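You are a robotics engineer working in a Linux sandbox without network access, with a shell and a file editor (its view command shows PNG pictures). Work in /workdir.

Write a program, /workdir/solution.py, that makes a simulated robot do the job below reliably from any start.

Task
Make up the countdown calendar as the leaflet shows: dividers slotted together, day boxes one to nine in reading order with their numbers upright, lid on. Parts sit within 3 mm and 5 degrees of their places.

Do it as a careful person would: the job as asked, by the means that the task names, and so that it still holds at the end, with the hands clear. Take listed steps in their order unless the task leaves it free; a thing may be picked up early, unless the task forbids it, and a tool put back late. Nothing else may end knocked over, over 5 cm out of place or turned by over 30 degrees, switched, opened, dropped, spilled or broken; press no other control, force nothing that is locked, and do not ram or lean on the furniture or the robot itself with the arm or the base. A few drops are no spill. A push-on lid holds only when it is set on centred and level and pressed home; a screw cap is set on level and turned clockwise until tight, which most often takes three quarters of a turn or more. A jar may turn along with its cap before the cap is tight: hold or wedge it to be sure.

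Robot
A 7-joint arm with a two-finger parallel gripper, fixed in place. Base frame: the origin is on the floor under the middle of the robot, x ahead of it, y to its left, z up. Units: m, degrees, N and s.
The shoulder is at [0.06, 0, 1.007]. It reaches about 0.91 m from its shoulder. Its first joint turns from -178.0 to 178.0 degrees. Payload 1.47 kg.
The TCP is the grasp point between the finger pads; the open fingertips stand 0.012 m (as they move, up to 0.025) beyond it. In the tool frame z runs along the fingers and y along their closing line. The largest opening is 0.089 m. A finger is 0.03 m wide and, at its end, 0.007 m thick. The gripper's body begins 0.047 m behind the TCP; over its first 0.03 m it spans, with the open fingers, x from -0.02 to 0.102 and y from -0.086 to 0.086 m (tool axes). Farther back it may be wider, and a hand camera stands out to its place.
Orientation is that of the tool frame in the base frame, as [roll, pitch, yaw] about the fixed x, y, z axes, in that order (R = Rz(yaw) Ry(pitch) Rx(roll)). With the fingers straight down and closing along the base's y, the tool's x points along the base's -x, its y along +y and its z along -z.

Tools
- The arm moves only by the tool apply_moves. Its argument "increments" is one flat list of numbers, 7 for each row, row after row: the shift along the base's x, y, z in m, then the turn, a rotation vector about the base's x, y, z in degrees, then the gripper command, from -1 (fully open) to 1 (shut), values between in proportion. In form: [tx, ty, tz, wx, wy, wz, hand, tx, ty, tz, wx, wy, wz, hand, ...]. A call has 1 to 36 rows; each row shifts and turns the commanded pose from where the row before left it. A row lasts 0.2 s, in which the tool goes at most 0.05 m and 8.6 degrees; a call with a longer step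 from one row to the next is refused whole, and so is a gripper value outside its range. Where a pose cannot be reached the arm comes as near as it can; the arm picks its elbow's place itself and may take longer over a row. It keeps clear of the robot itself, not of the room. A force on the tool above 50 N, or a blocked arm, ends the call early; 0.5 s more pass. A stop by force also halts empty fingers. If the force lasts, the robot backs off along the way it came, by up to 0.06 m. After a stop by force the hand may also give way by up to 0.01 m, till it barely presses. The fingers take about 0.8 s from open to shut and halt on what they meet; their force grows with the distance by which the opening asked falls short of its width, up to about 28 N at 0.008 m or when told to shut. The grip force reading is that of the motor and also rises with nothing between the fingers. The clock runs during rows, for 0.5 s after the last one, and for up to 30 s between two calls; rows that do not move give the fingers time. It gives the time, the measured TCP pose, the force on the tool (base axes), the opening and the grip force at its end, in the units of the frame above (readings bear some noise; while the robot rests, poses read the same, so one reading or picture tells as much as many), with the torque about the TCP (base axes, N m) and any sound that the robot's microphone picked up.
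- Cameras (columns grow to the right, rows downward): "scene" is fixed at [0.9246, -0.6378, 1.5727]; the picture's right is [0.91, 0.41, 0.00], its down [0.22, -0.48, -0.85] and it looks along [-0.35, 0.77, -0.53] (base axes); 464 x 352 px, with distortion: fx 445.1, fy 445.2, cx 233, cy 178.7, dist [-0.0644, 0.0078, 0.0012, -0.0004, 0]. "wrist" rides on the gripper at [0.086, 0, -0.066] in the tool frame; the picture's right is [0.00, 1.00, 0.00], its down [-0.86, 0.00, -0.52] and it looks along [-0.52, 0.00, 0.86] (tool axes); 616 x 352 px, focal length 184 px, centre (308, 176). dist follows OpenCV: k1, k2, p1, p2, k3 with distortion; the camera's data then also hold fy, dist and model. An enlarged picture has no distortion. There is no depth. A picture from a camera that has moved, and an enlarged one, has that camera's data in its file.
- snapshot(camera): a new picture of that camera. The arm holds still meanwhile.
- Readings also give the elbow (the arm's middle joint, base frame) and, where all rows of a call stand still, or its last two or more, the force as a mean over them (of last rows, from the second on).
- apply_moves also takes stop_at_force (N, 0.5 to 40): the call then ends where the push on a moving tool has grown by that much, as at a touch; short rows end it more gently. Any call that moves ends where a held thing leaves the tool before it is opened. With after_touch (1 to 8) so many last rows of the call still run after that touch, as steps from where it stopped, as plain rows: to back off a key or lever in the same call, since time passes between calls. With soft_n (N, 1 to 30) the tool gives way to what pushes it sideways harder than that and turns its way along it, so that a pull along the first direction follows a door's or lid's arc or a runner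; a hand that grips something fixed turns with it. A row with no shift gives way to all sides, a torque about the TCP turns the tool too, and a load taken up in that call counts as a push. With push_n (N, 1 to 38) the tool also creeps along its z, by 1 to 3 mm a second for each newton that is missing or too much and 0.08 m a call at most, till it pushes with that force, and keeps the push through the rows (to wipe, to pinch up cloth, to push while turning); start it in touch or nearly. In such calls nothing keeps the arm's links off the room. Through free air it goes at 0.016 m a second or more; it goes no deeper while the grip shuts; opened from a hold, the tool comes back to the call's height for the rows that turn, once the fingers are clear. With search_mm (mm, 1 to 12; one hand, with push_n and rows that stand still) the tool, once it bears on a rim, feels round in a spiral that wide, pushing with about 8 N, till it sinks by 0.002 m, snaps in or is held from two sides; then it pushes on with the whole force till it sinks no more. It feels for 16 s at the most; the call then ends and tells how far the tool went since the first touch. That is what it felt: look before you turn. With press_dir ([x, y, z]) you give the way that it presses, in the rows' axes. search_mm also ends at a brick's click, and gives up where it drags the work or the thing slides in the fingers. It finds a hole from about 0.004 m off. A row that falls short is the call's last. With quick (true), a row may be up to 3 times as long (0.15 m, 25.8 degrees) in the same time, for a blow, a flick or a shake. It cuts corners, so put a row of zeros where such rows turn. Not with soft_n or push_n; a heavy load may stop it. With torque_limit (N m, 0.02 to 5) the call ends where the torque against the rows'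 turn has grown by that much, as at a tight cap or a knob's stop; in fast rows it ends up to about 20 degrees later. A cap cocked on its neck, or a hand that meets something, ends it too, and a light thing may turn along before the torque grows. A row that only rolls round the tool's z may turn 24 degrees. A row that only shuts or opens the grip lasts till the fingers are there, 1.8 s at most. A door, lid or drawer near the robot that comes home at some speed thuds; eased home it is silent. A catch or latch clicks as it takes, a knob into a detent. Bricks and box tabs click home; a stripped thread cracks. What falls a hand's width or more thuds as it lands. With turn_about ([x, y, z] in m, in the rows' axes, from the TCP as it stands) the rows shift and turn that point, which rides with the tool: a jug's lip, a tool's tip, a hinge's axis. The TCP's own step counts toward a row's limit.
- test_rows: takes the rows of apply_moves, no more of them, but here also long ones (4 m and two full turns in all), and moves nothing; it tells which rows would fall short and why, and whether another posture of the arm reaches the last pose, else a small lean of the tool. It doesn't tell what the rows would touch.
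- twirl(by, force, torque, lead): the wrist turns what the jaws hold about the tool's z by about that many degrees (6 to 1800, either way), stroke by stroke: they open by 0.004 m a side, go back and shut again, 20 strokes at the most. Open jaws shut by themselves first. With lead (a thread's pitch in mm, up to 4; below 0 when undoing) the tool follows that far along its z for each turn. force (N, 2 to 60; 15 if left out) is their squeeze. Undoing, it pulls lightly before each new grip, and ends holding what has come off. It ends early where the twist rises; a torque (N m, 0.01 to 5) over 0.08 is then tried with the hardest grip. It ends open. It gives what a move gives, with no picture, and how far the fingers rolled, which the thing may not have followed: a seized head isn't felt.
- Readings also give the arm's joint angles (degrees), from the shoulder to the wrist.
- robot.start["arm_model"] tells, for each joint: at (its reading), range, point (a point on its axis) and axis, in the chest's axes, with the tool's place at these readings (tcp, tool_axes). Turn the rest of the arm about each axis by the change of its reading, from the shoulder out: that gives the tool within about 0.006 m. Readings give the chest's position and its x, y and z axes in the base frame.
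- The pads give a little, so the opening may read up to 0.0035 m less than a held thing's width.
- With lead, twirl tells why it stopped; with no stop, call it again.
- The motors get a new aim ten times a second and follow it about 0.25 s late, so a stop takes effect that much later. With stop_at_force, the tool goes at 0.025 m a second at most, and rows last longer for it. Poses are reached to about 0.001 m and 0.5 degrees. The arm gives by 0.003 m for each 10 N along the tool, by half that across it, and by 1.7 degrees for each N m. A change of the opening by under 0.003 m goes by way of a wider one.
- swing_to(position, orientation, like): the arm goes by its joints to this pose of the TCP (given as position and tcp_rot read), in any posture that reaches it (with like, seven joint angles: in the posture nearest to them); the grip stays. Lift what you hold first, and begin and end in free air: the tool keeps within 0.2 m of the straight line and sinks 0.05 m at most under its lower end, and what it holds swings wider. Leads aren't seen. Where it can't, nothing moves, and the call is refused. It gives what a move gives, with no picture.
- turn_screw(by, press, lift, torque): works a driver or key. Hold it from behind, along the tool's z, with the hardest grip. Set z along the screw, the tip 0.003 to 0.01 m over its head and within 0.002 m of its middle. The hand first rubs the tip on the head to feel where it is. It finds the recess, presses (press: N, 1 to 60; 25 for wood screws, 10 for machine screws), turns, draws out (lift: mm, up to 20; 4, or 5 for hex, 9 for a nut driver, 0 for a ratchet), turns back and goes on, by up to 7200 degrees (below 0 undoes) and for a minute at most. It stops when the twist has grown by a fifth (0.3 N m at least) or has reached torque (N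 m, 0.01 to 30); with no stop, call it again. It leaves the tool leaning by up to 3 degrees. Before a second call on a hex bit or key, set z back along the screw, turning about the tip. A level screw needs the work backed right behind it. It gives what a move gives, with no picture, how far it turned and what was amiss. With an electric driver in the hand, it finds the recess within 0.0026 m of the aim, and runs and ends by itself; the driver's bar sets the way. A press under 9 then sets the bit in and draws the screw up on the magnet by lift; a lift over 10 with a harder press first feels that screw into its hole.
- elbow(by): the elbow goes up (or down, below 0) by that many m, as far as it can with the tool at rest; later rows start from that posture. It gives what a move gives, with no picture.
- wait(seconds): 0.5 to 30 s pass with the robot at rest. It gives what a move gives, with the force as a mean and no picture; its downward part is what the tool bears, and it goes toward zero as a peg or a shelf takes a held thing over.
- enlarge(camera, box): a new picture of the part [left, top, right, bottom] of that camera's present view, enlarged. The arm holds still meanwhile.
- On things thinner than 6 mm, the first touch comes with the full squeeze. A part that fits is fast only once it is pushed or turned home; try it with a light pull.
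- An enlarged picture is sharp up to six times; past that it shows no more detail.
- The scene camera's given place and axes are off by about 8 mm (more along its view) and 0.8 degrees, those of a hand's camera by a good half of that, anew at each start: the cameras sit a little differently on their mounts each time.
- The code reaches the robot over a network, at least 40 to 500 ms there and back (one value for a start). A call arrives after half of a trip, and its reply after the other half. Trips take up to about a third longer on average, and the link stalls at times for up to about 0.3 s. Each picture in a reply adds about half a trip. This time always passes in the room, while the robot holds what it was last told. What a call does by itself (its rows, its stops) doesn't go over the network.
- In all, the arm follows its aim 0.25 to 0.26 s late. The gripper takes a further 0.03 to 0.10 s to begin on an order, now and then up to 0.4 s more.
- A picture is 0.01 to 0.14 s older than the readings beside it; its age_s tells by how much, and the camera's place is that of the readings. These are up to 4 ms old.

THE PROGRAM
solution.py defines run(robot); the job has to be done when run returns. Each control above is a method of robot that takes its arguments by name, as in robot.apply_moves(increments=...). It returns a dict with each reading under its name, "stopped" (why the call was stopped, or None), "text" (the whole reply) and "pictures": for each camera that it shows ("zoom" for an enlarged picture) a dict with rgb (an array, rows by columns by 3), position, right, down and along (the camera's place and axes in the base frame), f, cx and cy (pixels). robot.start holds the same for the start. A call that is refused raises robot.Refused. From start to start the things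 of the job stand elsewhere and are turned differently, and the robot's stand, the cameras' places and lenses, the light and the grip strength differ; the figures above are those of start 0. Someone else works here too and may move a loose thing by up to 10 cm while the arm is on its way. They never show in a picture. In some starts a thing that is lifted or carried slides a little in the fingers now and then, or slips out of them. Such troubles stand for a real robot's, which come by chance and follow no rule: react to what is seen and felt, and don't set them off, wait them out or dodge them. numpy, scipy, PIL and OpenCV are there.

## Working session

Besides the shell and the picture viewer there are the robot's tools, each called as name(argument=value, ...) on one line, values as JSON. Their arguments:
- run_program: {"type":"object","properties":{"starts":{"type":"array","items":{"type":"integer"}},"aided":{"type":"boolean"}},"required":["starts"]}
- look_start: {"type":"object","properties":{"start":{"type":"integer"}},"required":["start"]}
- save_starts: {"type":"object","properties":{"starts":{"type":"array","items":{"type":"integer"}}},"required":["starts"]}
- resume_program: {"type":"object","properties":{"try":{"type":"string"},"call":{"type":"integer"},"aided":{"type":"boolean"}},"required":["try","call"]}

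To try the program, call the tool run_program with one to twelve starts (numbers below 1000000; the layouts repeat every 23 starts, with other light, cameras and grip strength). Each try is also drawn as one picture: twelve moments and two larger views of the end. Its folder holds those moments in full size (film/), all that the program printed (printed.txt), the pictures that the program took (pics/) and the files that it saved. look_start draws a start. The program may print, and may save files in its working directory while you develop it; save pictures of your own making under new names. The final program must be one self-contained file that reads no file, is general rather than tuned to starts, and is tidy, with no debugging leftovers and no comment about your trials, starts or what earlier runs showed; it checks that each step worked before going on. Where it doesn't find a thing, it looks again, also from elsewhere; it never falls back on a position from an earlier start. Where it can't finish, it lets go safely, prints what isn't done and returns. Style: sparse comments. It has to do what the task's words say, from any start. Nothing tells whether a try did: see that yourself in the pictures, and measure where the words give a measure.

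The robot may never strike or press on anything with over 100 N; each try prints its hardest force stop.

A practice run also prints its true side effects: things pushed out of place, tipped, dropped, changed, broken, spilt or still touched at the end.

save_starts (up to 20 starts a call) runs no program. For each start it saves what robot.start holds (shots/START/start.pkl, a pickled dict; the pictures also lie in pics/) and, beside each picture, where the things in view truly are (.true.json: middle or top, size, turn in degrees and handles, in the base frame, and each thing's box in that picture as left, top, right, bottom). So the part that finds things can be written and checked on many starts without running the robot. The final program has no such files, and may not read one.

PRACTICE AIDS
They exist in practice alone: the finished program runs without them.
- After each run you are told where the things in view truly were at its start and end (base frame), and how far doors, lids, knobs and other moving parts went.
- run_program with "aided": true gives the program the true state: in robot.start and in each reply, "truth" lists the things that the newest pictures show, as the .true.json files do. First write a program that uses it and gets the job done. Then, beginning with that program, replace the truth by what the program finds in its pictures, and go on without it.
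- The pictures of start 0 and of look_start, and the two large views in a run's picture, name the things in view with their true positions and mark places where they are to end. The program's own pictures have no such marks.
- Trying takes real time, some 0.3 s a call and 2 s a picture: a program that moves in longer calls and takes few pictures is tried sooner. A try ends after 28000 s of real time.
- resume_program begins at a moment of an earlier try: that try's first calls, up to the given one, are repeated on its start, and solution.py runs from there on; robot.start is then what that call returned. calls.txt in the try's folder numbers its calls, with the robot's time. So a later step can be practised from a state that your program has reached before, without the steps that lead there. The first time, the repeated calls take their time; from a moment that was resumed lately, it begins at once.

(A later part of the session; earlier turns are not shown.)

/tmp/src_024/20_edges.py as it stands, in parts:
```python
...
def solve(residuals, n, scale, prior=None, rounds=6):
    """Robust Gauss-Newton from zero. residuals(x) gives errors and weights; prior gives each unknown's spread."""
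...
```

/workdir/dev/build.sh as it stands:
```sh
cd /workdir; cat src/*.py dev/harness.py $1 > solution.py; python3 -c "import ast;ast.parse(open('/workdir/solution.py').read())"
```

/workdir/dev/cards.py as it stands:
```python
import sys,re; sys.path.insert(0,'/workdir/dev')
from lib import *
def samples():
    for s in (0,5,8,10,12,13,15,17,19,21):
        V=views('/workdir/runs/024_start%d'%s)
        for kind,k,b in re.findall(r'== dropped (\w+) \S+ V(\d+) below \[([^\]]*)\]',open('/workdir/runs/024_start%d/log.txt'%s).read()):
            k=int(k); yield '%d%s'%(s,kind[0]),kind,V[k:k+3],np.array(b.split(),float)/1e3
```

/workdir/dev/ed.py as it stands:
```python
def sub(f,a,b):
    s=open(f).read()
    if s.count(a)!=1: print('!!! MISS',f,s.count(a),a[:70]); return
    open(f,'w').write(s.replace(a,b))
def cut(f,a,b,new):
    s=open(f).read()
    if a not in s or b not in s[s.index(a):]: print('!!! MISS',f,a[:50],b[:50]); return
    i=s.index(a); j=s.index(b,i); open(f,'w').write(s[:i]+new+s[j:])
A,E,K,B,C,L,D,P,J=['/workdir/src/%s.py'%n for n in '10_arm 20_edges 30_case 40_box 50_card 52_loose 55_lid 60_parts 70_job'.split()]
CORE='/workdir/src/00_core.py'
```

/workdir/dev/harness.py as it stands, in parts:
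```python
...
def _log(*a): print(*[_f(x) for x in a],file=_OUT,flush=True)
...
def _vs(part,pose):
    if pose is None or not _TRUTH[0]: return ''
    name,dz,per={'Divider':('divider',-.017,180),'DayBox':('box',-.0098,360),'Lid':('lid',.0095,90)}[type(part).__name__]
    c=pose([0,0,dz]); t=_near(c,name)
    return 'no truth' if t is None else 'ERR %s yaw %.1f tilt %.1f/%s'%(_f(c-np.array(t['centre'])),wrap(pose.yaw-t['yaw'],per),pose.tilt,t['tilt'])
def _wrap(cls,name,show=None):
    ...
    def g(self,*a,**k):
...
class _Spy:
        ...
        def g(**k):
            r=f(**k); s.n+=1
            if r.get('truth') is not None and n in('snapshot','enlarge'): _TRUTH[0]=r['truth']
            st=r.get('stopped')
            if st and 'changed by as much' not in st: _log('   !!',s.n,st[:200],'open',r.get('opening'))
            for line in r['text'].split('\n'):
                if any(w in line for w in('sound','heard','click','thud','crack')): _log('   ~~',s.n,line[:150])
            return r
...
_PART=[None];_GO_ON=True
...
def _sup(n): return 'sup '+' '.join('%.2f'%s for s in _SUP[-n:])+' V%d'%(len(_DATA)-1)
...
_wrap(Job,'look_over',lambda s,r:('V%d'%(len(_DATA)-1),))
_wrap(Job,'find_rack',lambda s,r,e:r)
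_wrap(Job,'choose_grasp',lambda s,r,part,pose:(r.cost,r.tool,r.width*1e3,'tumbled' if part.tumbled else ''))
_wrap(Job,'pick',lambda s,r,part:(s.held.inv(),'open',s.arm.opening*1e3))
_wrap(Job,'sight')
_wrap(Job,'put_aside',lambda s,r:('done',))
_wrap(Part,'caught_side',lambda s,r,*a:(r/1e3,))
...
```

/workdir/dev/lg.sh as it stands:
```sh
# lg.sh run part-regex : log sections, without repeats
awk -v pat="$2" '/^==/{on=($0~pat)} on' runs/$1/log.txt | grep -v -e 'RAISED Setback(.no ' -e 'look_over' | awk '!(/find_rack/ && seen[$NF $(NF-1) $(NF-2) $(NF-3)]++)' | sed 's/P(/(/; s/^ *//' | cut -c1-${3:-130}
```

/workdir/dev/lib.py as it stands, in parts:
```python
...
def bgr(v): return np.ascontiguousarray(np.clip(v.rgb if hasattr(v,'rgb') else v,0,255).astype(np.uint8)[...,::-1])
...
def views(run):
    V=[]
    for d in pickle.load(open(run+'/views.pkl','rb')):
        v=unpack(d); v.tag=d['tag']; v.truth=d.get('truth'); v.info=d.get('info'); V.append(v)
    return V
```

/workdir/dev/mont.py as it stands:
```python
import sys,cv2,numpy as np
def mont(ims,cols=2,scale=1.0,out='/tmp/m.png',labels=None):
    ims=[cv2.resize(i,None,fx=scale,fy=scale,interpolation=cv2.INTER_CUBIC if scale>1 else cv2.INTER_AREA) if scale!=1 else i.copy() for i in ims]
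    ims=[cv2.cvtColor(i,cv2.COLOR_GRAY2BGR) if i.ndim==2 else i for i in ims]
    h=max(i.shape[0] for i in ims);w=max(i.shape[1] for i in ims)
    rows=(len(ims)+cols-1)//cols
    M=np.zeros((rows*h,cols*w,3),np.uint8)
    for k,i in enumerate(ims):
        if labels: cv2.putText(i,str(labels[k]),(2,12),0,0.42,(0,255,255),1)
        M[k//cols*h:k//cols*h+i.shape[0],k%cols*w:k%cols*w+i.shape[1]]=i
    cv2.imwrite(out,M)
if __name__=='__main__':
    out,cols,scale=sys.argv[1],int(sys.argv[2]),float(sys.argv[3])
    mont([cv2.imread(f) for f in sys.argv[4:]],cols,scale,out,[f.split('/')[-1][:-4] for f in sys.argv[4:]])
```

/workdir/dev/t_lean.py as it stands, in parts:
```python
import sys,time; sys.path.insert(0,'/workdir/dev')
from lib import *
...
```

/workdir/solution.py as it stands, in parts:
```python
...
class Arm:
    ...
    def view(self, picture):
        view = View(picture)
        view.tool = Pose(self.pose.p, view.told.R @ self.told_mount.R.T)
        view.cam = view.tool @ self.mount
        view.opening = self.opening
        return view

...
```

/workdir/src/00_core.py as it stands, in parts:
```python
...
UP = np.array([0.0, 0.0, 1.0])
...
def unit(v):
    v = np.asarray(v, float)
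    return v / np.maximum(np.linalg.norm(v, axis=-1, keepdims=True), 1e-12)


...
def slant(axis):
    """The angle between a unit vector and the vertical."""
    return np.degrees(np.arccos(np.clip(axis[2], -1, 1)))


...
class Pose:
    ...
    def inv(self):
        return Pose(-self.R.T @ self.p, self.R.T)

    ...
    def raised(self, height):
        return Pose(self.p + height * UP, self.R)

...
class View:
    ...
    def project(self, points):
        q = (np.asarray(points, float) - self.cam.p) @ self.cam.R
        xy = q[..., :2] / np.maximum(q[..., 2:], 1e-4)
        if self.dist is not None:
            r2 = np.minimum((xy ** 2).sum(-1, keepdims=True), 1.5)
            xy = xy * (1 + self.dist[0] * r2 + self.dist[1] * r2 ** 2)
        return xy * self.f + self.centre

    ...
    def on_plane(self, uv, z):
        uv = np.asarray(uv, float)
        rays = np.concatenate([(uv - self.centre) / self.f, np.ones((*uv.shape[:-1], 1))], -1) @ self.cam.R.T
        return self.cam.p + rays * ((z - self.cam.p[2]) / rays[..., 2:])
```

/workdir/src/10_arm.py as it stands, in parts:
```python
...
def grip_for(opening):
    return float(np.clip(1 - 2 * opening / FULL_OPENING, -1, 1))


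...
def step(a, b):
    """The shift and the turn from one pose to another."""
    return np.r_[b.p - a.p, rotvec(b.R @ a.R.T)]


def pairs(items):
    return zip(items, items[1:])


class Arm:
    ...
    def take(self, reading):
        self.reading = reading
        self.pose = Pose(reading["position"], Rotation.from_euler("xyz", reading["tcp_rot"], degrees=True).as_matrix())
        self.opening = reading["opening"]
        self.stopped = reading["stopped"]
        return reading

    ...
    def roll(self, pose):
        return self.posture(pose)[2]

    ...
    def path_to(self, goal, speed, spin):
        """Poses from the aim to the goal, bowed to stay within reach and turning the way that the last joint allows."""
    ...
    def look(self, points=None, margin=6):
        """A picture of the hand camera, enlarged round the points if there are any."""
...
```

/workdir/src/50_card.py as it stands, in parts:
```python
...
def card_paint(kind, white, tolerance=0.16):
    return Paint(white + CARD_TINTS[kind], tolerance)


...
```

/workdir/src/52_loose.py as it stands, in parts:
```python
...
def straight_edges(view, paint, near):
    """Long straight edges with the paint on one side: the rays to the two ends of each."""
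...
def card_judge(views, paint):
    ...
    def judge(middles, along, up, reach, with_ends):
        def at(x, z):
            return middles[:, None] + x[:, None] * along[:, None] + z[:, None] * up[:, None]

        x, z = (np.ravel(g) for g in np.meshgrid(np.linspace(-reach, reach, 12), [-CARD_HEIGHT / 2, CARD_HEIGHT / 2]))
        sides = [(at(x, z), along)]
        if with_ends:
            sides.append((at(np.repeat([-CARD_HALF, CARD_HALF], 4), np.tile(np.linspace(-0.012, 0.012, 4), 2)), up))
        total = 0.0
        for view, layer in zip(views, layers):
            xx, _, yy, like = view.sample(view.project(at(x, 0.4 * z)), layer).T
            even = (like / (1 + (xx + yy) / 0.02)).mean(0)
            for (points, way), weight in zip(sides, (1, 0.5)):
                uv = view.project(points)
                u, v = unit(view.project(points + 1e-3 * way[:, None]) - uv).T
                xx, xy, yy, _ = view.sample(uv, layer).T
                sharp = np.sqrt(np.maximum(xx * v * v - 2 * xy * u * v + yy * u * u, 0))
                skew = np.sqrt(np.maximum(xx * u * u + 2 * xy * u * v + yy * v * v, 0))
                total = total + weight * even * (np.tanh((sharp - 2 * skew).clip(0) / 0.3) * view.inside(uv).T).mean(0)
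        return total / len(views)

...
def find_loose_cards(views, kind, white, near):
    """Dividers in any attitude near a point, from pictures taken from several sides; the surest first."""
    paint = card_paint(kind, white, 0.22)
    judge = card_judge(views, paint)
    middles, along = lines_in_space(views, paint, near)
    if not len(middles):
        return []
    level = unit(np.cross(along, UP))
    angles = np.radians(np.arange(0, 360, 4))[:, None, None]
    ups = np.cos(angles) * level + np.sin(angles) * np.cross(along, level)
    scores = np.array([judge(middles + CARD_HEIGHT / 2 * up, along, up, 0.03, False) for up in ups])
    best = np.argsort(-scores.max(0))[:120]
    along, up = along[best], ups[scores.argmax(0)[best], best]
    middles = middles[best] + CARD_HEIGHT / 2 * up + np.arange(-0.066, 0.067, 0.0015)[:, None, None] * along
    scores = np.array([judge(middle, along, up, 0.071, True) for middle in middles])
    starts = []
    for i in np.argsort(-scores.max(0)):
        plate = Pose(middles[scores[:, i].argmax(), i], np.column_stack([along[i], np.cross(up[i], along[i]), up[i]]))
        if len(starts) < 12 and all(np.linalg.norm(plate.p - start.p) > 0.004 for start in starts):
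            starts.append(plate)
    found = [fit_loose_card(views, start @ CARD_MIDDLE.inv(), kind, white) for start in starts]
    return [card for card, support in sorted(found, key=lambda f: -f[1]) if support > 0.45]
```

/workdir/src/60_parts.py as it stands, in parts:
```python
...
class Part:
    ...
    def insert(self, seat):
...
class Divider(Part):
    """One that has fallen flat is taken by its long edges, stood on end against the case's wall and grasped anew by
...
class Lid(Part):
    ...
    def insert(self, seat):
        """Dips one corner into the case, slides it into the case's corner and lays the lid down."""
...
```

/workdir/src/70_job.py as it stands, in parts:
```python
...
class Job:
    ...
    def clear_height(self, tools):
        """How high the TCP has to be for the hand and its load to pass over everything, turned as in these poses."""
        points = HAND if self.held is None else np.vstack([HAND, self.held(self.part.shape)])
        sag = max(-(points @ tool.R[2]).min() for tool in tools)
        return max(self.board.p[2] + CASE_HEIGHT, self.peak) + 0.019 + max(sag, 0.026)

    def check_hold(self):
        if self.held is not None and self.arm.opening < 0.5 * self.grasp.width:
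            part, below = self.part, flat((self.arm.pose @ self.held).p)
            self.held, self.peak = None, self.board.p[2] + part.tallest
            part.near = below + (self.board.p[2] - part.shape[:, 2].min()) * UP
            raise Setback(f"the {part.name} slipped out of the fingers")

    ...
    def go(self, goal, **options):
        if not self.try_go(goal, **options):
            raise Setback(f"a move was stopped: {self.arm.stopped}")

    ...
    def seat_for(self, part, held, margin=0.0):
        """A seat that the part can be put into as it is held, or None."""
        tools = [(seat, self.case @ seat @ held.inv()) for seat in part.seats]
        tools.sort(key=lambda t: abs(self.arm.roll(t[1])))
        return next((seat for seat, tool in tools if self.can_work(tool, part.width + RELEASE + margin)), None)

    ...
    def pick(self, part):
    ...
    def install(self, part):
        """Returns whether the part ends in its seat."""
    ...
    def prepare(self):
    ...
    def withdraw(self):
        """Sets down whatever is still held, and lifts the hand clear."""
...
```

```bash
cd /workdir; cat > /tmp/e.py <<'EOF'
import sys; sys.path.insert(0,'/workdir/dev')
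from ed import *
H='/workdir/dev/harness.py'
sub(H,"_wrap(Job,'find_rack',lambda s,r,e:r)","""_wrap(Job,'find_rack',lambda s,r,e:(r,''.join((k or '-')[0] for k in s.racked)))
_wrap(Divider,'measure',lambda s,r,g:(_vs(s,r),'moved',r and (r@CARD_MIDDLE).p-(g@CARD_MIDDLE).p,_sup(1)))
_wrap(Divider,'search',lambda s,r,g:None if r else ('nothing','V%d'%(len(_DATA)-1)))""")
sub(H,"(r.cost,r.tool,r.width*1e3,'tumbled' if part.tumbled else '')","(r.cost,r.tool,r.width*1e3,*(['tumbled slant %.0f roll %.0f'%(slant(-(pose@r.tool).R[:,2]),s.arm.roll(pose@r.tool))] if part.tumbled else []))")
sub(H,"lambda s,r:('done',))","lambda s,r:('done',s.case.inv()@s.part.parked,'slant %.0f'%slant(-s.arm.aim.R[:,2]),'j7',s.arm.reading['joint angles'][6],'model',s.arm.roll(s.arm.aim)))")
EOF
python /tmp/e.py
cat > dev/x_card.py <<'E'


_DROPS=(0,2)
def _drop(job,part,frac):
    arm=job.arm
    job.pick(part)
    seat=job.seat_for(part,job.held)
    hover=(job.case@seat@job.held.inv()).raised(part.hover-seat.p[2]-part.shape[:,2].min())
    h=max(hover.p[2],job.clear_height([arm.aim,hover]))
    job.go(arm.aim.raised(h-arm.aim.p[2]),speed=0.02)
    path=arm.path_to(hover.raised(h-hover.p[2]),0.03,6.0)
    k=int(round(frac*(len(path)-1))); path=path[:k+4]+[path[:k+4][-1]]*3
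    rows=[[*step(a,b),1.0 if i<k else grip_for(0.008)] for i,(a,b) in enumerate(pairs(path))]
    arm.take(job.robot.apply_moves(increments=np.ravel(rows[-36:]).tolist())); arm.aim=arm.pose; arm.grip=grip_for(0.008)
    arm.opening=0
    try: job.check_hold()
    except Setback: pass
_pk=Job.pick
def _pk2(self,part):
    _pk(self,part)
    if part.tumbled:
        self.go(None,rest=2); self.arm.look(); _log('  in hand',_vs(part,self.arm.pose@self.held),'V%d'%(len(_DATA)-1))
Job.pick=_pk2
def run(robot):
    global _OUT
    _OUT=open('log.txt','w'); robot=_Spy(robot)
    try:
        job=Job(robot); job.prepare(); arm=job.arm
        rng=np.random.default_rng(int(abs(robot.start['position'][0])*1e4)+_SEED)
        for i,part in enumerate([Divider(job,kind,side) for kind in ('brown','grey') for side in (1,-1)]):
            _PART[0]=part.name
            if i>max(_DROPS): break
            if i in _DROPS:
                frac=rng.uniform(0.1,1)
                try: _drop(job,part,frac); _log('== dropped','%.2f'%frac)
                except Setback as e: _log('setback',e)
            ok=job.install(part); print(part.name,ok)
            if not ok: break
        job.withdraw()
    except Exception: _log(traceback.format_exc()); raise
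    finally: pickle.dump(_DATA,open('views.pkl','wb'))
_SEED=0
E
sh dev/build.sh dev/x_card.py
```

```text
(no output)
```

run_program(starts=[5,10,12], aided=true)

```text
start 5: the program ran to its end; ended at 986 s after 508 calls; force stops 0; side effects: none; picture: runs/025_start5/film.png
truly, at the start (base frame, m): calendar case middle [0.463, 0.279, 0.779], turned -45.0 degrees; divider middle [0.329, 0.449, 0.771], turned -45.0 degrees; divider middle [0.385, 0.506, 0.771], turned -45.0 degrees; divider middle [0.301, 0.421, 0.771], turned -45.0 degrees; divider middle [0.357, 0.477, 0.771], turned -45.0 degrees; day box middle [0.542, -0.011, 0.77], turned -28.0 degrees; day box middle [0.423, 0.641, 0.762], turned 46.0 degrees; day box middle [0.613, 0.23, 0.77], turned 21.0 degrees; day box middle [0.086, 0.464, 0.769], turned -18.0 degrees; day box middle [0.626, -0.086, 0.77], turned -14.0 degrees; day box middle [0.489, 0.097, 0.77], turned 160.0 degrees; day box middle [0.33, 0.213, 0.77], turned -67.0 degrees; day box middle [0.376, 0.133, 0.77], turned -121.0 degrees; day box middle [0.204, 0.335, 0.77], turned 70.0 degrees; calendar lid middle [0.742, 0.139, 0.76], turned 34.0 degrees
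truly, at the end (base frame, m): calendar case middle [0.47, 0.28, 0.779], turned -41.0 degrees; divider middle [0.487, 0.299, 0.773], turned -41.0 degrees; divider middle [0.454, 0.262, 0.773], turned 139.0 degrees; divider middle [0.452, 0.298, 0.773], turned -132.0 degrees; divider middle [0.357, 0.477, 0.771], turned -45.0 degrees; day box middle [0.542, -0.011, 0.77], turned -28.0 degrees; day box middle [0.423, 0.641, 0.762], turned 46.0 degrees; day box middle [0.613, 0.23, 0.77], turned 21.0 degrees; day box middle [0.086, 0.464, 0.769], turned -18.0 degrees; day box middle [0.626, -0.086, 0.77], turned -14.0 degrees; day box middle [0.489, 0.097, 0.77], turned 160.0 degrees; day box middle [0.33, 0.213, 0.77], turned -67.0 degrees; day box middle [0.376, 0.133, 0.77], turned -121.0 degrees; day box middle [0.204, 0.335, 0.77], turned 70.0 degrees; calendar lid middle [0.742, 0.139, 0.76], turned 34.0 degrees; project board middle [0.449, 0.265, 0.744], turned -45.0 degrees
the fingers met something on their way to the brown divider
the brown divider has to be grasped anew
brown divider True
brown divider True
the grey divider has to be grasped anew
the grey divider has to be grasped anew
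the grey divider has to be grasped anew
the grey divider has to be grasped anew
the grey divider has to be grasped anew
grey divider True

start 10: the program ran to its end; ended at 400 s after 215 calls; force stops 0; side effects: none; picture: runs/025_start10/film.png
truly, at the start (base frame, m): calendar case middle [0.373, 0.333, 0.779], turned -53.0 degrees; divider middle [0.187, 0.59, 0.771], turned -45.0 degrees; divider middle [0.244, 0.647, 0.771], turned -45.0 degrees; divider middle [0.159, 0.562, 0.771], turned -45.0 degrees; divider middle [0.216, 0.619, 0.771], turned -45.0 degrees; day box middle [0.407, 0.096, 0.77], turned -132.0 degrees; day box middle [0.526, 0.4, 0.77], turned 1.0 degrees; day box middle [0.094, 0.438, 0.77], turned -113.0 degrees; day box middle [0.544, 0.11, 0.77], turned -138.0 degrees; day box middle [0.245, 0.247, 0.77], turned -3.0 degrees; day box middle [0.017, 0.576, 0.77], turned 17.0 degrees; day box middle [0.429, 0.501, 0.77], turned 86.0 degrees; day box middle [-0.043, 0.631, 0.768], turned 99.0 degrees; calendar lid middle [0.64, 0.252, 0.76], turned -109.0 degrees; project board middle [0.308, 0.407, 0.744], turned -45.0 degrees
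truly, at the end (base frame, m): calendar case middle [0.373, 0.333, 0.779], turned -53.0 degrees; divider middle [0.353, 0.318, 0.773], turned -53.0 degrees; divider middle [0.393, 0.348, 0.773], turned -53.0 degrees; divider middle [0.262, 0.456, 0.765], turned -93.0 degrees; divider middle [0.358, 0.354, 0.773], turned -143.0 degrees; day box middle [0.407, 0.096, 0.77], turned -132.0 degrees; day box middle [0.031, 0.749, 0.762], turned -133.0 degrees; day box middle [0.526, 0.4, 0.77], turned 1.0 degrees; day box middle [0.094, 0.438, 0.77], turned -113.0 degrees; day box middle [0.544, 0.11, 0.77], turned -138.0 degrees; day box middle [0.245, 0.247, 0.77], turned -3.0 degrees; day box middle [0.017, 0.576, 0.77], turned 17.0 degrees; day box middle [0.429, 0.501, 0.77], turned 86.0 degrees; day box middle [-0.043, 0.631, 0.768], turned 99.0 degrees; calendar lid middle [0.64, 0.252, 0.76], turned -109.0 degrees; project board middle [0.308, 0.407, 0.744], turned -45.0 degrees
brown divider True
brown divider True
grey divider True

start 12: the program ran to its end; ended at 539 s after 284 calls; force stops 0; side effects: none; picture: runs/025_start12/film.png
truly, at the start (base frame, m): calendar case middle [0.364, 0.466, 0.779], turned 142.0 degrees; divider middle [0.258, 0.661, 0.771], turned -45.0 degrees; divider middle [0.315, 0.718, 0.771], turned -45.0 degrees; divider middle [0.23, 0.633, 0.771], turned -45.0 degrees; divider middle [0.286, 0.689, 0.771], turned -45.0 degrees; day box middle [0.467, 0.247, 0.77], turned -38.0 degrees; day box middle [0.016, 0.647, 0.77], turned 134.0 degrees; day box middle [0.431, 0.318, 0.77], turned 81.0 degrees; day box middle [0.183, 0.479, 0.77], turned -164.0 degrees; day box middle [0.612, 0.369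, 0.77], turned -141.0 degrees; day box middle [0.478, 0.638, 0.767], turned -118.0 degrees; day box middle [0.083, 0.549, 0.77], turned 18.0 degrees; day box middle [0.607, 0.473, 0.77], turned -46.0 degrees; day box middle [0.11, 0.655, 0.77], turned -90.0 degrees; calendar lid middle [0.653, 0.242, 0.76], turned -134.0 degrees; card stand middle [0.272, 0.675, 0.758], turned -45.0 degrees
truly, at the end (base frame, m): calendar case middle [0.364, 0.466, 0.779], turned 141.0 degrees; divider middle [0.349, 0.446, 0.773], turned -38.0 degrees; divider middle [0.38, 0.486, 0.773], turned -39.0 degrees; divider middle [0.384, 0.451, 0.773], turned -128.0 degrees; divider middle [0.289, 0.692, 0.771], turned -44.0 degrees; day box middle [0.467, 0.247, 0.77], turned -38.0 degrees; day box middle [0.016, 0.647, 0.77], turned 134.0 degrees; day box middle [0.431, 0.318, 0.77], turned 81.0 degrees; day box middle [0.183, 0.479, 0.77], turned -164.0 degrees; day box middle [0.612, 0.369, 0.77], turned -141.0 degrees; day box middle [0.478, 0.638, 0.767], turned -118.0 degrees; day box middle [0.083, 0.549, 0.77], turned 18.0 degrees; day box middle [0.607, 0.473, 0.77], turned -46.0 degrees; day box middle [0.11, 0.655, 0.77], turned -90.0 degrees; calendar lid middle [0.653, 0.242, 0.76], turned -134.0 degrees; project board middle [0.378, 0.477, 0.744], turned -45.0 degrees
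brown divider True
brown divider True
the grey divider has to be grasped anew
the grey divider has to be grasped anew
grey divider True
```

```bash
cd /workdir; for s in 5 10 12; do echo "#### $s"; sh dev/lg.sh 025_start$s 'divider|dropped' 150 | grep -v -e '^locate' -e '^confirm' -e '^seated' -e '^pick ' -e RAISED -e lies_flush; done
```

```text
#### 5
== dropped 0.64
== brown divider call 42 view 12 t 83.7
measure ERR [-0.3 0.1 0.3] yaw 0.6 tilt 90.4/90 moved [-0.1 0.2 0.5] sup 0.75 V18
choose_grasp 18 (-41.9 -12.7 -17.0 y-30.0 t90.0) 34 tumbled slant 30 roll 15
measure ERR [-0.4 -0.2 0.1] yaw 0.3 tilt 90.8/90 moved [-0.1 0.0 -0.1] sup 0.81 V25
choose_grasp 16.5 (49.1 -15.5 -17.0 y10.0 t90.0) 34 tumbled slant 10 roll 35
in hand ERR [-0.6 -0.5 0.4] yaw 0.3 tilt 90.7/90 V26
lower bears: part (-17.1 75.7 23.2 y-6.8 t89.7) F [-0.2 -0.3 2.7]
put_aside done (-17.1 75.7 23.2 y-6.8 t89.7) slant 73 j7 139 model 11.7
measure ERR [-0.1 -0.1 0.7] yaw -82.6 tilt 90.1/90 moved [1.1 0.1 -0.1] sup 0.85 V30
choose_grasp 20 (8.7 -0.0 9.0 y180.0 t20.0) 2 tumbled slant 70 roll 131
in hand ERR [0.5 -0.4 0.4] yaw -82.6 tilt 90.1/90 V31
lower bears: part (0.7 25.0 -20.0 y0.2 t0.0) F [-1.1 -0.3 2.5]
thread in off seat (0.7 -0.0 0.0 y0.2 t0.0)
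== brown divider call 151 view 33 t 304
find_rack True g-gb
choose_grasp 0 (0.0 0.0 5.5 y0.0 t0.0) 2
lower bears: part (-0.6 -25.4 -19.9 y179.9 t0.2) F [-0.5 -0.1 2.6]
thread in off seat (0.6 0.4 0.1 y-0.1 t0.2)
find_rack True g-g-
choose_grasp 0 (0.0 0.0 5.5 y0.0 t0.0) 2
== dropped 0.84
== grey divider call 205 view 38 t 397
measure ERR [0.1 0.2 0.2] yaw 4.3 tilt 51.9/52 moved [0.2 0.3 0.2] sup 0.82 V44
choose_grasp 3 (4.1 15.5 -17.0 y170.0 t90.0) 34 tumbled slant 38 roll 135
in hand ERR [-0.1 0.2 0.3] yaw 4.3 tilt 52.1/52 V45
lower bears: part (75.0 -16.8 26.1 y83.0 t90.0) F [-0.4 -0.3 2.6]
put_aside done (75.0 -16.8 26.1 y83.0 t90.0) slant 73 j7 143 model 144
measure ERR [-0.8 0.9 1.7] yaw 83.5 tilt 90.2/90 moved [0.6 -0.4 -1.7] sup 0.69 V49
choose_grasp 20 (8.7 -0.0 9.0 y180.0 t20.0) 2 tumbled slant 70 roll -157
in hand ERR [4.1 0.1 21.5] yaw 82.4 tilt 90.3/90 V50
label 0.793
find_label (470.3 281.1 809.5 y-41.5 t0.0)
find_case (470.3 281.1 809.5 y-41.5 t0.0)
lower bears: part (-25.2 0.1 18.3 y89.8 t0.4) F [-0.0 0.1 1.9]
thread CAUGHT off seat (0.1 0.2 38.3 y-0.2 t0.4)
caught_side [-1.0 0.0 0.0]
lower bears: part (-25.1 0.9 25.9 y89.9 t0.4) F [0.4 0.3 1.9]
thread CAUGHT off seat (0.9 0.1 45.9 y-0.1 t0.4)
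caught_side [-1.0 0.0 0.0]
lower bears: part (-25.6 0.1 25.6 y89.9 t0.4) F [1.0 0.8 1.8]
thread CAUGHT off seat (0.1 0.6 45.6 y-0.1 t0.4)
caught_side [-1.0 0.0 0.0]
lower bears: part (36.9 -36.9 40.1 y45.2 t0.4) F [-0.6 -0.2 2.5]
put_aside done (36.9 -36.9 40.1 y45.2 t0.4) slant 20 j7 18.5 model 18.8
measure  moved None sup 0.26 V61
measure ERR [0.6 -0.2 -0.0] yaw 8.6 tilt 97.3/98 moved [-0.2 -0.1 -0.1] sup 0.85 V67
choose_grasp 16.5 (0.3 10.3 -17.0 y-40.0 t90.0) 34 tumbled slant 33 roll 103 cpu10
in hand ERR [0.2 0.4 -0.1] yaw 8.6 tilt 97.3/97 V68
lower bears: part (74.4 -17.5 23.3 y97.1 t90.0) F [0.0 -0.4 2.4]
put_aside done (74.4 -17.5 23.3 y97.1 t90.0) slant 43 j7 -55.4 model -58.7
measure  moved None sup 0.34 V72
measure ERR [-0.2 -0.4 0.4] yaw 28.3 tilt 89.8/90 moved [-0.0 0.1 0.0] sup 0.78 V78
choose_grasp 15 (-11.9 -15.7 -17.0 y-30.0 t90.0) 34 tumbled slant 1 roll 69
in hand ERR [0.9 -0.1 -0.1] yaw 28.3 tilt 89.8/90 V79
lower bears: part (75.2 -16.6 24.1 y-97.0 t89.9) F [0.3 -0.2 2.2]
put_aside done (75.2 -16.6 24.1 y-97.0 t89.9) slant 53 j7 132 model 130
measure  moved None sup 0.34 V83
measure ERR [-0.1 0.5 0.5] yaw 28.7 tilt 89.7/90 moved [0.1 -0.1 -0.4] sup 0.82 V89
choose_grasp 15 (-11.9 -15.7 -17.0 y-30.0 t90.0) 34 tumbled slant 1 roll 70
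in hand ERR [0.0 0.1 0.6] yaw 28.6 tilt 89.6/90 V90
lower bears: part (75.0 -16.9 23.4 y-82.7 t89.9) F [-0.3 -0.1 2.5]
put_aside done (75.0 -16.9 23.4 y-82.7 t89.9) slant 53 j7 123 model 129
measure ERR [-0.2 0.7 -0.2] yaw 80.7 tilt 89.9/90 moved [1.4 -0.9 -1.1] sup 0.74 V94
choose_grasp 20 (-8.7 0.0 9.0 y0.0 t20.0) 2 tumbled slant 70 roll -154
in hand ERR [-0.4 -0.2 -0.1] yaw 80.7 tilt 89.9/90 V95
lower bears: part (-25.1 0.5 -19.6 y-90.3 t0.1) F [-0.6 -0.7 2.4]
thread in off seat (-0.5 -0.1 0.4 y-0.3 t0.1)
#### 10
== dropped 0.15
== brown divider call 36 view 12 t 76.5
search nothing V15
find_rack True g-gb
choose_grasp 0 (0.0 0.0 5.5 y0.0 t0.0) 2
lower bears: part (-0.1 25.1 -20.0 y0.1 t0.0) F [1.4 0.4 2.2]
thread in off seat (-0.1 0.1 -0.0 y0.1 t0.0)
== brown divider call 83 view 19 t 163
find_rack True g-g-
measure ERR [-0.1 0.0 -0.6] yaw 0.1 tilt 15.2/15 moved [-0.2 -0.0 -0.5] sup 0.86 V25
choose_grasp 0 (0.0 0.0 10.5 y0.0 t0.0) 2 tumbled slant 15 roll -85
in hand ERR [-0.9 0.5 -0.5] yaw -0.1 tilt 15.2/15 V26
lower bears: part (-1.0 -24.9 -19.9 y-0.1 t0.0) F [-0.2 -0.7 2.2]
thread in off seat (-1.0 0.1 0.1 y-0.1 t0.0)
choose_grasp 0 (0.0 0.0 5.5 y0.0 t0.0) 2
~~ 160 heard: thud
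== dropped 0.51
== grey divider call 160 view 30 t 303
search nothing V33
find_rack True --g-
choose_grasp 0 (0.0 0.0 5.5 y0.0 t0.0) 2
lower bears: part (-25.6 0.8 -19.9 y-89.9 t0.1) F [-0.2 -1.9 2.5]
thread in off seat (-0.8 -0.6 0.1 y0.1 t0.1)
#### 12
== dropped 0.43
== brown divider call 42 view 15 t 90.6
measure ERR [-0.4 -0.1 -0.2] yaw -6.2 tilt 37.3/37 moved [-0.0 0.0 -0.3] sup 0.91 V21
choose_grasp 44 (8.7 -1.9 8.8 y2.1 t23.2) 2 tumbled slant 15 roll -69
in hand ERR [0.1 -0.5 -1.1] yaw -3.1 tilt 31.3/32 V22
lower bears: part (-0.6 24.4 -21.1 y180.0 t0.2) F [-0.1 -0.4 1.8]
thread in off seat (0.6 0.6 -1.1 y-0.0 t0.2)
== brown divider call 93 view 24 t 190
find_rack True g-gb
choose_grasp 33 (10.8 -0.2 3.1 y0.9 t25.3) 2
lower bears: part (-0.1 -25.0 -20.4 y179.9 t0.2) F [1.1 0.4 1.7]
thread in off seat (0.1 -0.0 -0.4 y-0.1 t0.2)
find_rack True g-g-
choose_grasp 0 (0.0 0.0 5.5 y0.0 t0.0) 2
== dropped 0.96
== grey divider call 146 view 29 t 275
measure ERR [-0.2 0.2 0.5] yaw 10.3 tilt 88.8/89 moved [0.3 0.3 -0.4] sup 0.88 V35
choose_grasp 13.5 (-26.9 -12.7 -17.0 y-30.0 t90.0) 34 tumbled slant 19 roll -2
in hand ERR [-0.4 0.7 0.1] yaw 9.8 tilt 88.7/89 V36
lower bears: part (75.1 16.8 23.2 y82.9 t89.8) F [-0.4 0.3 2.7]
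put_aside done (75.1 16.8 23.2 y82.9 t89.8) slant 67 j7 125 model 131
measure  moved None sup 0.31 V40
measure ERR [-0.0 -0.2 0.7] yaw -31.0 tilt 91.3/90 moved [0.2 -0.5 0.0] sup 0.76 V46
choose_grasp 15 (11.9 -15.7 -17.0 y-150.0 t90.0) 34 tumbled slant 1 roll -78
in hand ERR [0.3 -0.4 1.3] yaw -31.3 tilt 91.5/90 V47
lower bears: part (74.9 17.4 23.0 y-83.0 t89.8) F [-0.5 -0.5 2.4]
put_aside done (74.9 17.4 23.0 y-83.0 t89.8) slant 53 j7 -125 model -127
measure ERR [0.4 0.1 0.9] yaw -82.8 tilt 90.0/90 moved [-0.8 0.3 0.1] sup 0.79 V51
choose_grasp 25 (10.8 -0.0 8.1 y180.0 t25.0) 2 tumbled slant 65 roll 157
in hand ERR [-0.4 0.4 0.7] yaw -82.9 tilt 90.0/90 V52
lower bears: part (-25.1 -1.6 -19.7 y-90.0 t0.0) F [-0.5 -0.8 2.2]
thread in off seat (1.6 -0.1 0.3 y0.0 t0.0)
```

```bash
cd /workdir; cat > dev/v.py <<'E'
import sys; sys.path.insert(0,'/workdir/dev')
from lib import *
ims=[];lab=[]
for a in sys.argv[2:]:
    r,ks=a.split(':'); V=views('/workdir/runs/'+r.replace('_','_start'))
    for k in ks.split(','): ims.append(bgr(V[int(k)])); lab.append(r+' V'+k)
mont(ims,3,float(sys.argv[1]),labels=lab)
E
python dev/v.py 0.7 025_5:47,49,50,69,71,80 025_12:37,39,48 025_10:31,32,13; grep -n "" runs/025_start5/calls.txt | sed -n '238,275p' | cut -c1-150
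```

```text
238:238 469.7 s apply_moves
239:239 473.7 s apply_moves
240:240 475.5 s apply_moves
241:241 476.7 s apply_moves
242:242 478.2 s apply_moves
243:243 479.4 s apply_moves
244:244 481.1 s apply_moves
245:245 484.6 s apply_moves
246:246 484.7 s enlarge
247:247 489.6 s apply_moves
248:248 489.7 s enlarge
249:249 494.1 s apply_moves
250:250 494.2 s enlarge
251:251 495.9 s apply_moves
252:252 495.9 s enlarge
253:253 503.5 s apply_moves
254:254 504.5 s elbow
255:255 509.7 s apply_moves
256:256 510.7 s apply_moves
257:257 512.2 s apply_moves
258:258 513.2 s apply_moves
259:259 514.2 s apply_moves
260:260 515.2 s apply_moves
261:261 518.4 s apply_moves
262:262 519.3 s apply_moves
263:263 520.3 s apply_moves
264:264 522.1 s apply_moves
265:265 523.0 s apply_moves
266:266 523.1 s snapshot
267:267 524.8 s apply_moves
268:268 530.8 s apply_moves
269:269 533.8 s apply_moves
270:270 534.8 s apply_moves
271:271 534.8 s snapshot
272:272 536.2 s apply_moves
273:273 539.1 s apply_moves
274:274 539.1 s snapshot
275:275 542.1 s apply_moves
```

View /tmp/m.png

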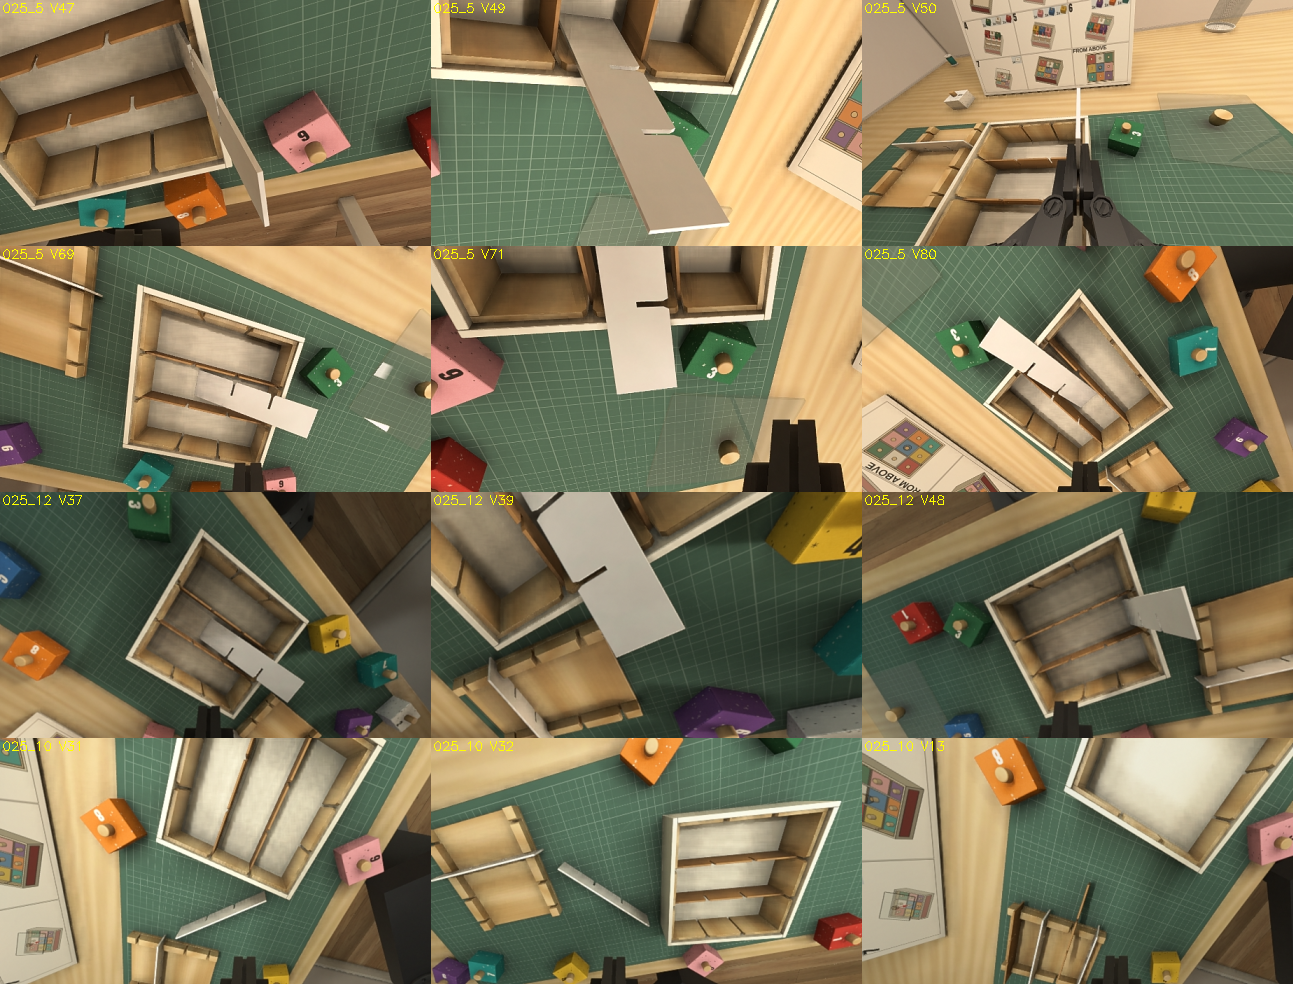

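```bash
cd /workdir; cat > dev/t_loose.py <<'E'
import sys,time; sys.path.insert(0,'dev')
from cards import *
def more():
    yield from samples()
    for n,kind,run,k in EXTRA:
        V=views('/workdir/runs/'+run)[k:k+3]
        A=sum(np.eye(3)-np.outer(d,d) for d in [unit(v.on_plane(v.size/2,0.79)-v.cam.p) for v in V])
        b=np.linalg.solve(A,sum((np.eye(3)-np.outer(d,d))@v.cam.p for v in V for d in [unit(v.on_plane(v.size/2,0.79)-v.cam.p)]))
        yield n,kind,V,np.array([*b[:2],0.748])
EXTRA=[('x1','brown','025_start10',13),('x2','grey','025_start10',31),('x3','brown','025_start10',20)]
_flc=fit_loose_card
ims=[];lab=[]
for n,kind,V,b in more():
    if len(sys.argv)>1 and n not in sys.argv[1:]: continue
    t0=time.time(); white=V[0].info['white']; ALL=[]
    def spy(*a):
        r=_flc(*a); ALL.append(r); return r
    find_loose_cards.__globals__['fit_loose_card']=spy
    F=find_loose_cards(V,kind,white,b+0.06*UP); ALL.sort(key=lambda f:-f[1])
    T=[t for v in V for t in v.truth if t['name']=='divider']
    out=[]
    for p,sup in ALL[:5]:
        c=(p@CARD_MIDDLE).p; t=min(T,key=lambda t:np.linalg.norm(t['centre']-c))
        out.append('%.2f e%.1f t%.0f/%d'%(sup,np.linalg.norm(t['centre']-c)*1e3,p.tilt,t['tilt']))
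    print(n,'%.1fs'%(time.time()-t0),' | '.join(out),flush=True)
    for v in V:
        im=bgr(v)
        for (p,sup),col in zip(ALL[:2][::-1],((255,0,0),(0,0,255))):
            cv2.polylines(im,[v.project(p([[-.077,0,0],[.077,0,0],[.077,0,-.034],[-.077,0,-.034]])).round().astype(np.int32)],True,col,1)
        for r in straight_edges(v,card_paint(kind,white,0.22),b+0.06*UP): cv2.polylines(im,[v.project(v.cam.p+r).round().astype(np.int32)],False,(0,255,0),1)
        ims.append(im); lab.append(n)
mont(ims,3,0.8,labels=lab)
E
python dev/t_loose.py x1 x2 x3; grep -n -B1 -A3 "put_aside" runs/025_start12/log.txt | cut -c1-100 | head; python - <<'E'
import sys; sys.path.insert(0,'/workdir/dev')
from lib import *
V=views('/workdir/runs/025_start12'); print([(i,V[i].info['call']) for i in (36,37)])
E
sed -n '168,186p' runs/025_start12/calls.txt
```

```text
x1 6.8s 0.41 e241.1 t95/15 | 0.36 e18.6 t47/0 | 0.35 e22.7 t56/0 | 0.34 e23.2 t115/0 | 0.29 e35.9 t80/0
x2 9.0s 0.37 e38.2 t88/0 | 0.36 e25.4 t112/0 | 0.35 e29.7 t83/0 | 0.33 e24.9 t62/0 | 0.32 e36.4 t80/0
x3 5.5s 0.76 e0.1 t15/15 | 0.55 e1.5 t14/15 | 0.30 e22.6 t75/0 | 0.29 e52.9 t91/0 | 0.27 e28.9 t72/0
48-  lower bears: part P(75.1 16.8 23.2 y82.9 t89.8) F [-0.4 0.3 2.7]
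49: put_aside done P(75.1 16.8 23.2 y82.9 t89.8) slant 67 j7 125 model 131
50-   measure  moved None sup 0.31 V40
51-    measure ERR [-0.0 -0.2 0.7] yaw -31.0 tilt 91.3/90 moved [0.2 -0.5 0.0] sup 0.76 V46
52-  locate P(314.2 483.6 795.3 y-9.5 t88.7) ERR [-0.0 -0.2 0.7] yaw -31.0 tilt 91.3/90 sup 0.76 V46
--
57-  lower bears: part P(74.9 17.4 23.0 y-83.0 t89.8) F [-0.5 -0.5 2.4]
58: put_aside done P(74.9 17.4 23.0 y-83.0 t89.8) slant 53 j7 -125 model -127
59-   measure ERR [0.4 0.1 0.9] yaw -82.8 tilt 90.0/90 moved [-0.8 0.3 0.1] sup 0.79 V51
60-  locate P(294.1 499.5 832.9 y45.8 t90.0) ERR [0.4 0.1 0.9] yaw -82.8 tilt 90.0/90 sup 0.79 V51
[(36, 175), (37, 189)]
168 321.9 s apply_moves
169 322.9 s apply_moves
170 326.2 s apply_moves
171 327.2 s apply_moves
172 328.4 s apply_moves
173 330.2 s apply_moves
174 331.2 s apply_moves
175 331.3 s snapshot
176 333.3 s apply_moves
177 338.6 s apply_moves
178 340.0 s apply_moves
179 342.2 s apply_moves
180 343.2 s apply_moves
181 344.3 s apply_moves
182 348.9 s apply_moves
183 350.7 s apply_moves
184 351.9 s apply_moves
185 353.3 s apply_moves
186 354.5 s apply_moves
```

View /tmp/m.png

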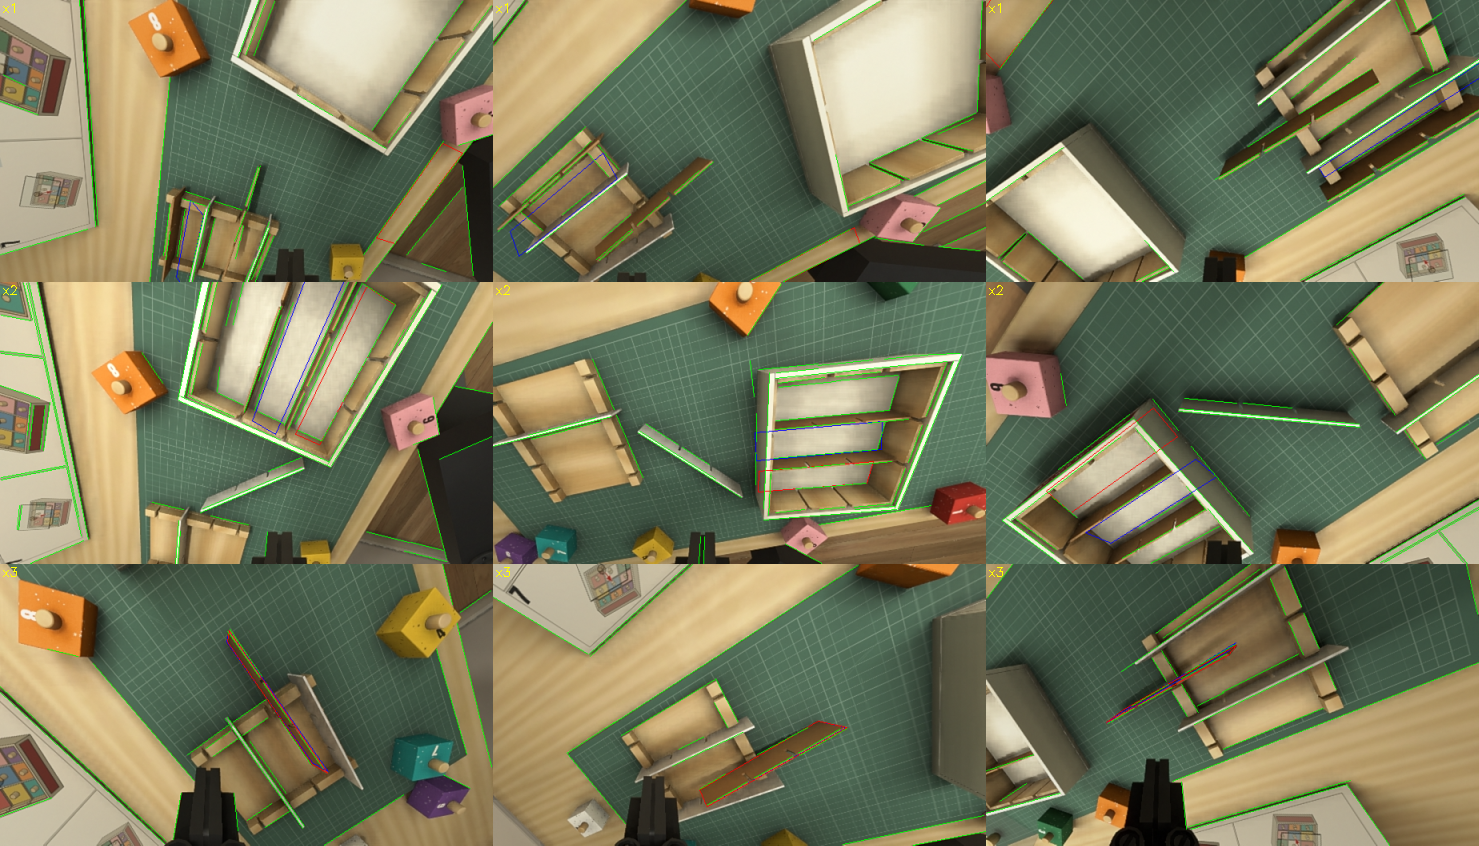

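```bash
cd /workdir; cat > /tmp/e.py <<'EOF'
import sys; sys.path.insert(0,'/workdir/dev')
from ed import *
sub(L,'''            even = (like / (1 + (xx + yy) / 0.02)).mean(0)
''','''            facing = np.abs((np.cross(along, up) * unit(view.cam.p - middles)).sum(1))
            even = (like / (1 + (xx + yy) / 0.02 * np.minimum(facing / 0.6, 1) ** 4)).mean(0)
''')
sub(L,'len(starts) < 12 and','len(starts) < 16 and')
EOF
python /tmp/e.py; python dev/t_loose.py
cat > dev/x_rel.py <<'E'


def run(robot):
    def show(tag):
        T=robot.snapshot(camera='wrist')
        print(tag,'t %.1f'%T['clock'],[(np.round(np.array(t['centre'])*1e3,1).tolist()) for t in T['truth'] if t['name']=='divider' and t['centre'][2]>0.785],np.round(T['contact_force'],1))
    def mv(d,g,n=1,rest=1):
        return robot.apply_moves(increments=([*np.array(d)/n,0,0,0,g]*n+[0,0,0,0,0,0,g]*rest))
    show('held')
    mv([0,0,0],grip_for(0.048),rest=1); show('open')
    for _ in range(2): robot.wait(seconds=2); show('wait')
    mv([0,0,.012],grip_for(0.048),3,0); show('up12')
    mv([0,0,.035],grip_for(0.048),2,1); show('up47')
    mv([0,0,.06],grip_for(0.048),3,1); show('up107')
    for _ in range(2): robot.wait(seconds=10); show('wait')
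E
cat src/*.py dev/x_rel.py > solution.py
```

```text
0g 8.7s 0.80 e1.1 t81/81 | 0.35 e188.2 t165/81 | 0.35 e51.6 t134/81 | 0.32 e22.7 t151/81 | 0.31 e97.4 t72/81
5g 7.4s 0.83 e0.2 t90/90 | 0.60 e101.1 t174/90 | 0.50 e96.6 t167/90 | 0.49 e95.9 t6/90 | 0.49 e96.4 t168/90
5b 6.5s 0.79 e1.1 t87/87 | 0.54 e9.7 t33/0 | 0.42 e14.0 t22/0 | 0.34 e58.0 t148/0 | 0.34 e39.2 t31/0
8g 9.0s 0.69 e1.5 t88/86 | 0.53 e1.4 t1/0 | 0.49 e3.0 t2/0 | 0.38 e114.5 t3/86 | 0.34 e116.5 t159/86
8b 5.9s 0.54 e1.1 t1/0 | 0.51 e3.3 t3/0 | 0.51 e1.9 t4/0 | 0.51 e2.8 t2/0 | 0.51 e9.3 t1/0
10g 7.4s 0.85 e1.1 t90/90 | 0.47 e92.4 t12/90 | 0.46 e92.0 t12/90 | 0.46 e108.2 t143/90 | 0.41 e112.0 t144/90
10b 7.1s 0.75 e1.1 t7/7 | 0.75 e1.1 t7/7 | 0.47 e215.9 t56/90 | 0.46 e196.3 t137/7 | 0.43 e12.3 t22/7
12g 8.5s 0.82 e0.9 t89/90 | 0.40 e95.1 t31/90 | 0.40 e17.8 t150/90 | 0.40 e95.4 t34/90 | 0.37 e90.9 t35/90
12b 5.3s 0.81 e0.7 t91/91 | 0.39 e44.5 t103/91 | 0.38 e184.1 t88/90 | 0.37 e191.1 t90/90 | 0.36 e180.2 t88/90
13b 6.6s 0.77 e0.4 t97/97 | 0.57 e181.3 t4/97 | 0.33 e39.7 t113/0 | 0.29 e46.8 t116/0 | 0.29 e53.5 t116/0
13g 5.5s 0.71 e1.2 t90/90 | 0.38 e93.5 t54/90 | 0.35 e82.7 t28/90 | 0.32 e83.4 t28/90 | 0.31 e83.6 t128/90
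15g 9.5s 0.60 e21.5 t175/90 | 0.59 e7.7 t66/90 | 0.43 e54.0 t178/90 | 0.40 e178.6 t106/0 | 0.39 e46.6 t176/90
15b 7.3s 0.71 e0.9 t36/36 | 0.71 e0.9 t36/36 | 0.58 e1.1 t35/36 | 0.57 e76.1 t14/36 | 0.52 e136.7 t1/36
17g 6.0s 0.83 e0.9 t87/88 | 0.83 e0.9 t87/88 | 0.50 e54.0 t87/0 | 0.47 e50.2 t86/0 | 0.46 e54.0 t92/0
17b 5.6s 0.82 e0.8 t90/90 | 0.50 e9.4 t48/90 | 0.38 e81.0 t179/90 | 0.33 e26.4 t77/90 | 0.30 e18.1 t152/90
19g 7.0s 0.80 e0.7 t90/90 | 0.44 e112.2 t161/90 | 0.42 e117.2 t161/90 | 0.42 e112.3 t20/90 | 0.39 e108.8 t159/90
19b 5.0s 0.82 e0.5 t66/66 | 0.57 e16.9 t157/66 | 0.43 e94.9 t120/96 | 0.34 e31.3 t106/66 | 0.34 e23.2 t168/66
21g 7.7s 0.73 e0.5 t91/92 | 0.43 e20.3 t24/92 | 0.39 e175.3 t110/0 | 0.39 e200.4 t32/92 | 0.37 e186.2 t70/0
21b 6.7s 0.82 e0.6 t0/0 | 0.61 e2.8 t3/0 | 0.51 e3.2 t3/0 | 0.38 e10.2 t36/0 | 0.36 e14.5 t23/0
x1 6.6s 0.79 e0.4 t15/15 | 0.79 e0.4 t15/15 | 0.47 e41.1 t4/0 | 0.47 e3.7 t0/0 | 0.43 e12.2 t166/15
x2 7.8s 0.83 e1.0 t1/0 | 0.50 e19.7 t157/0 | 0.47 e19.1 t156/0 | 0.46 e6.7 t21/0 | 0.44 e9.1 t24/0
x3 5.3s 0.76 e0.1 t15/15 | 0.76 e0.1 t15/15 | 0.76 e0.1 t15/15 | 0.47 e153.6 t138/0 | 0.45 e153.6 t138/0
```

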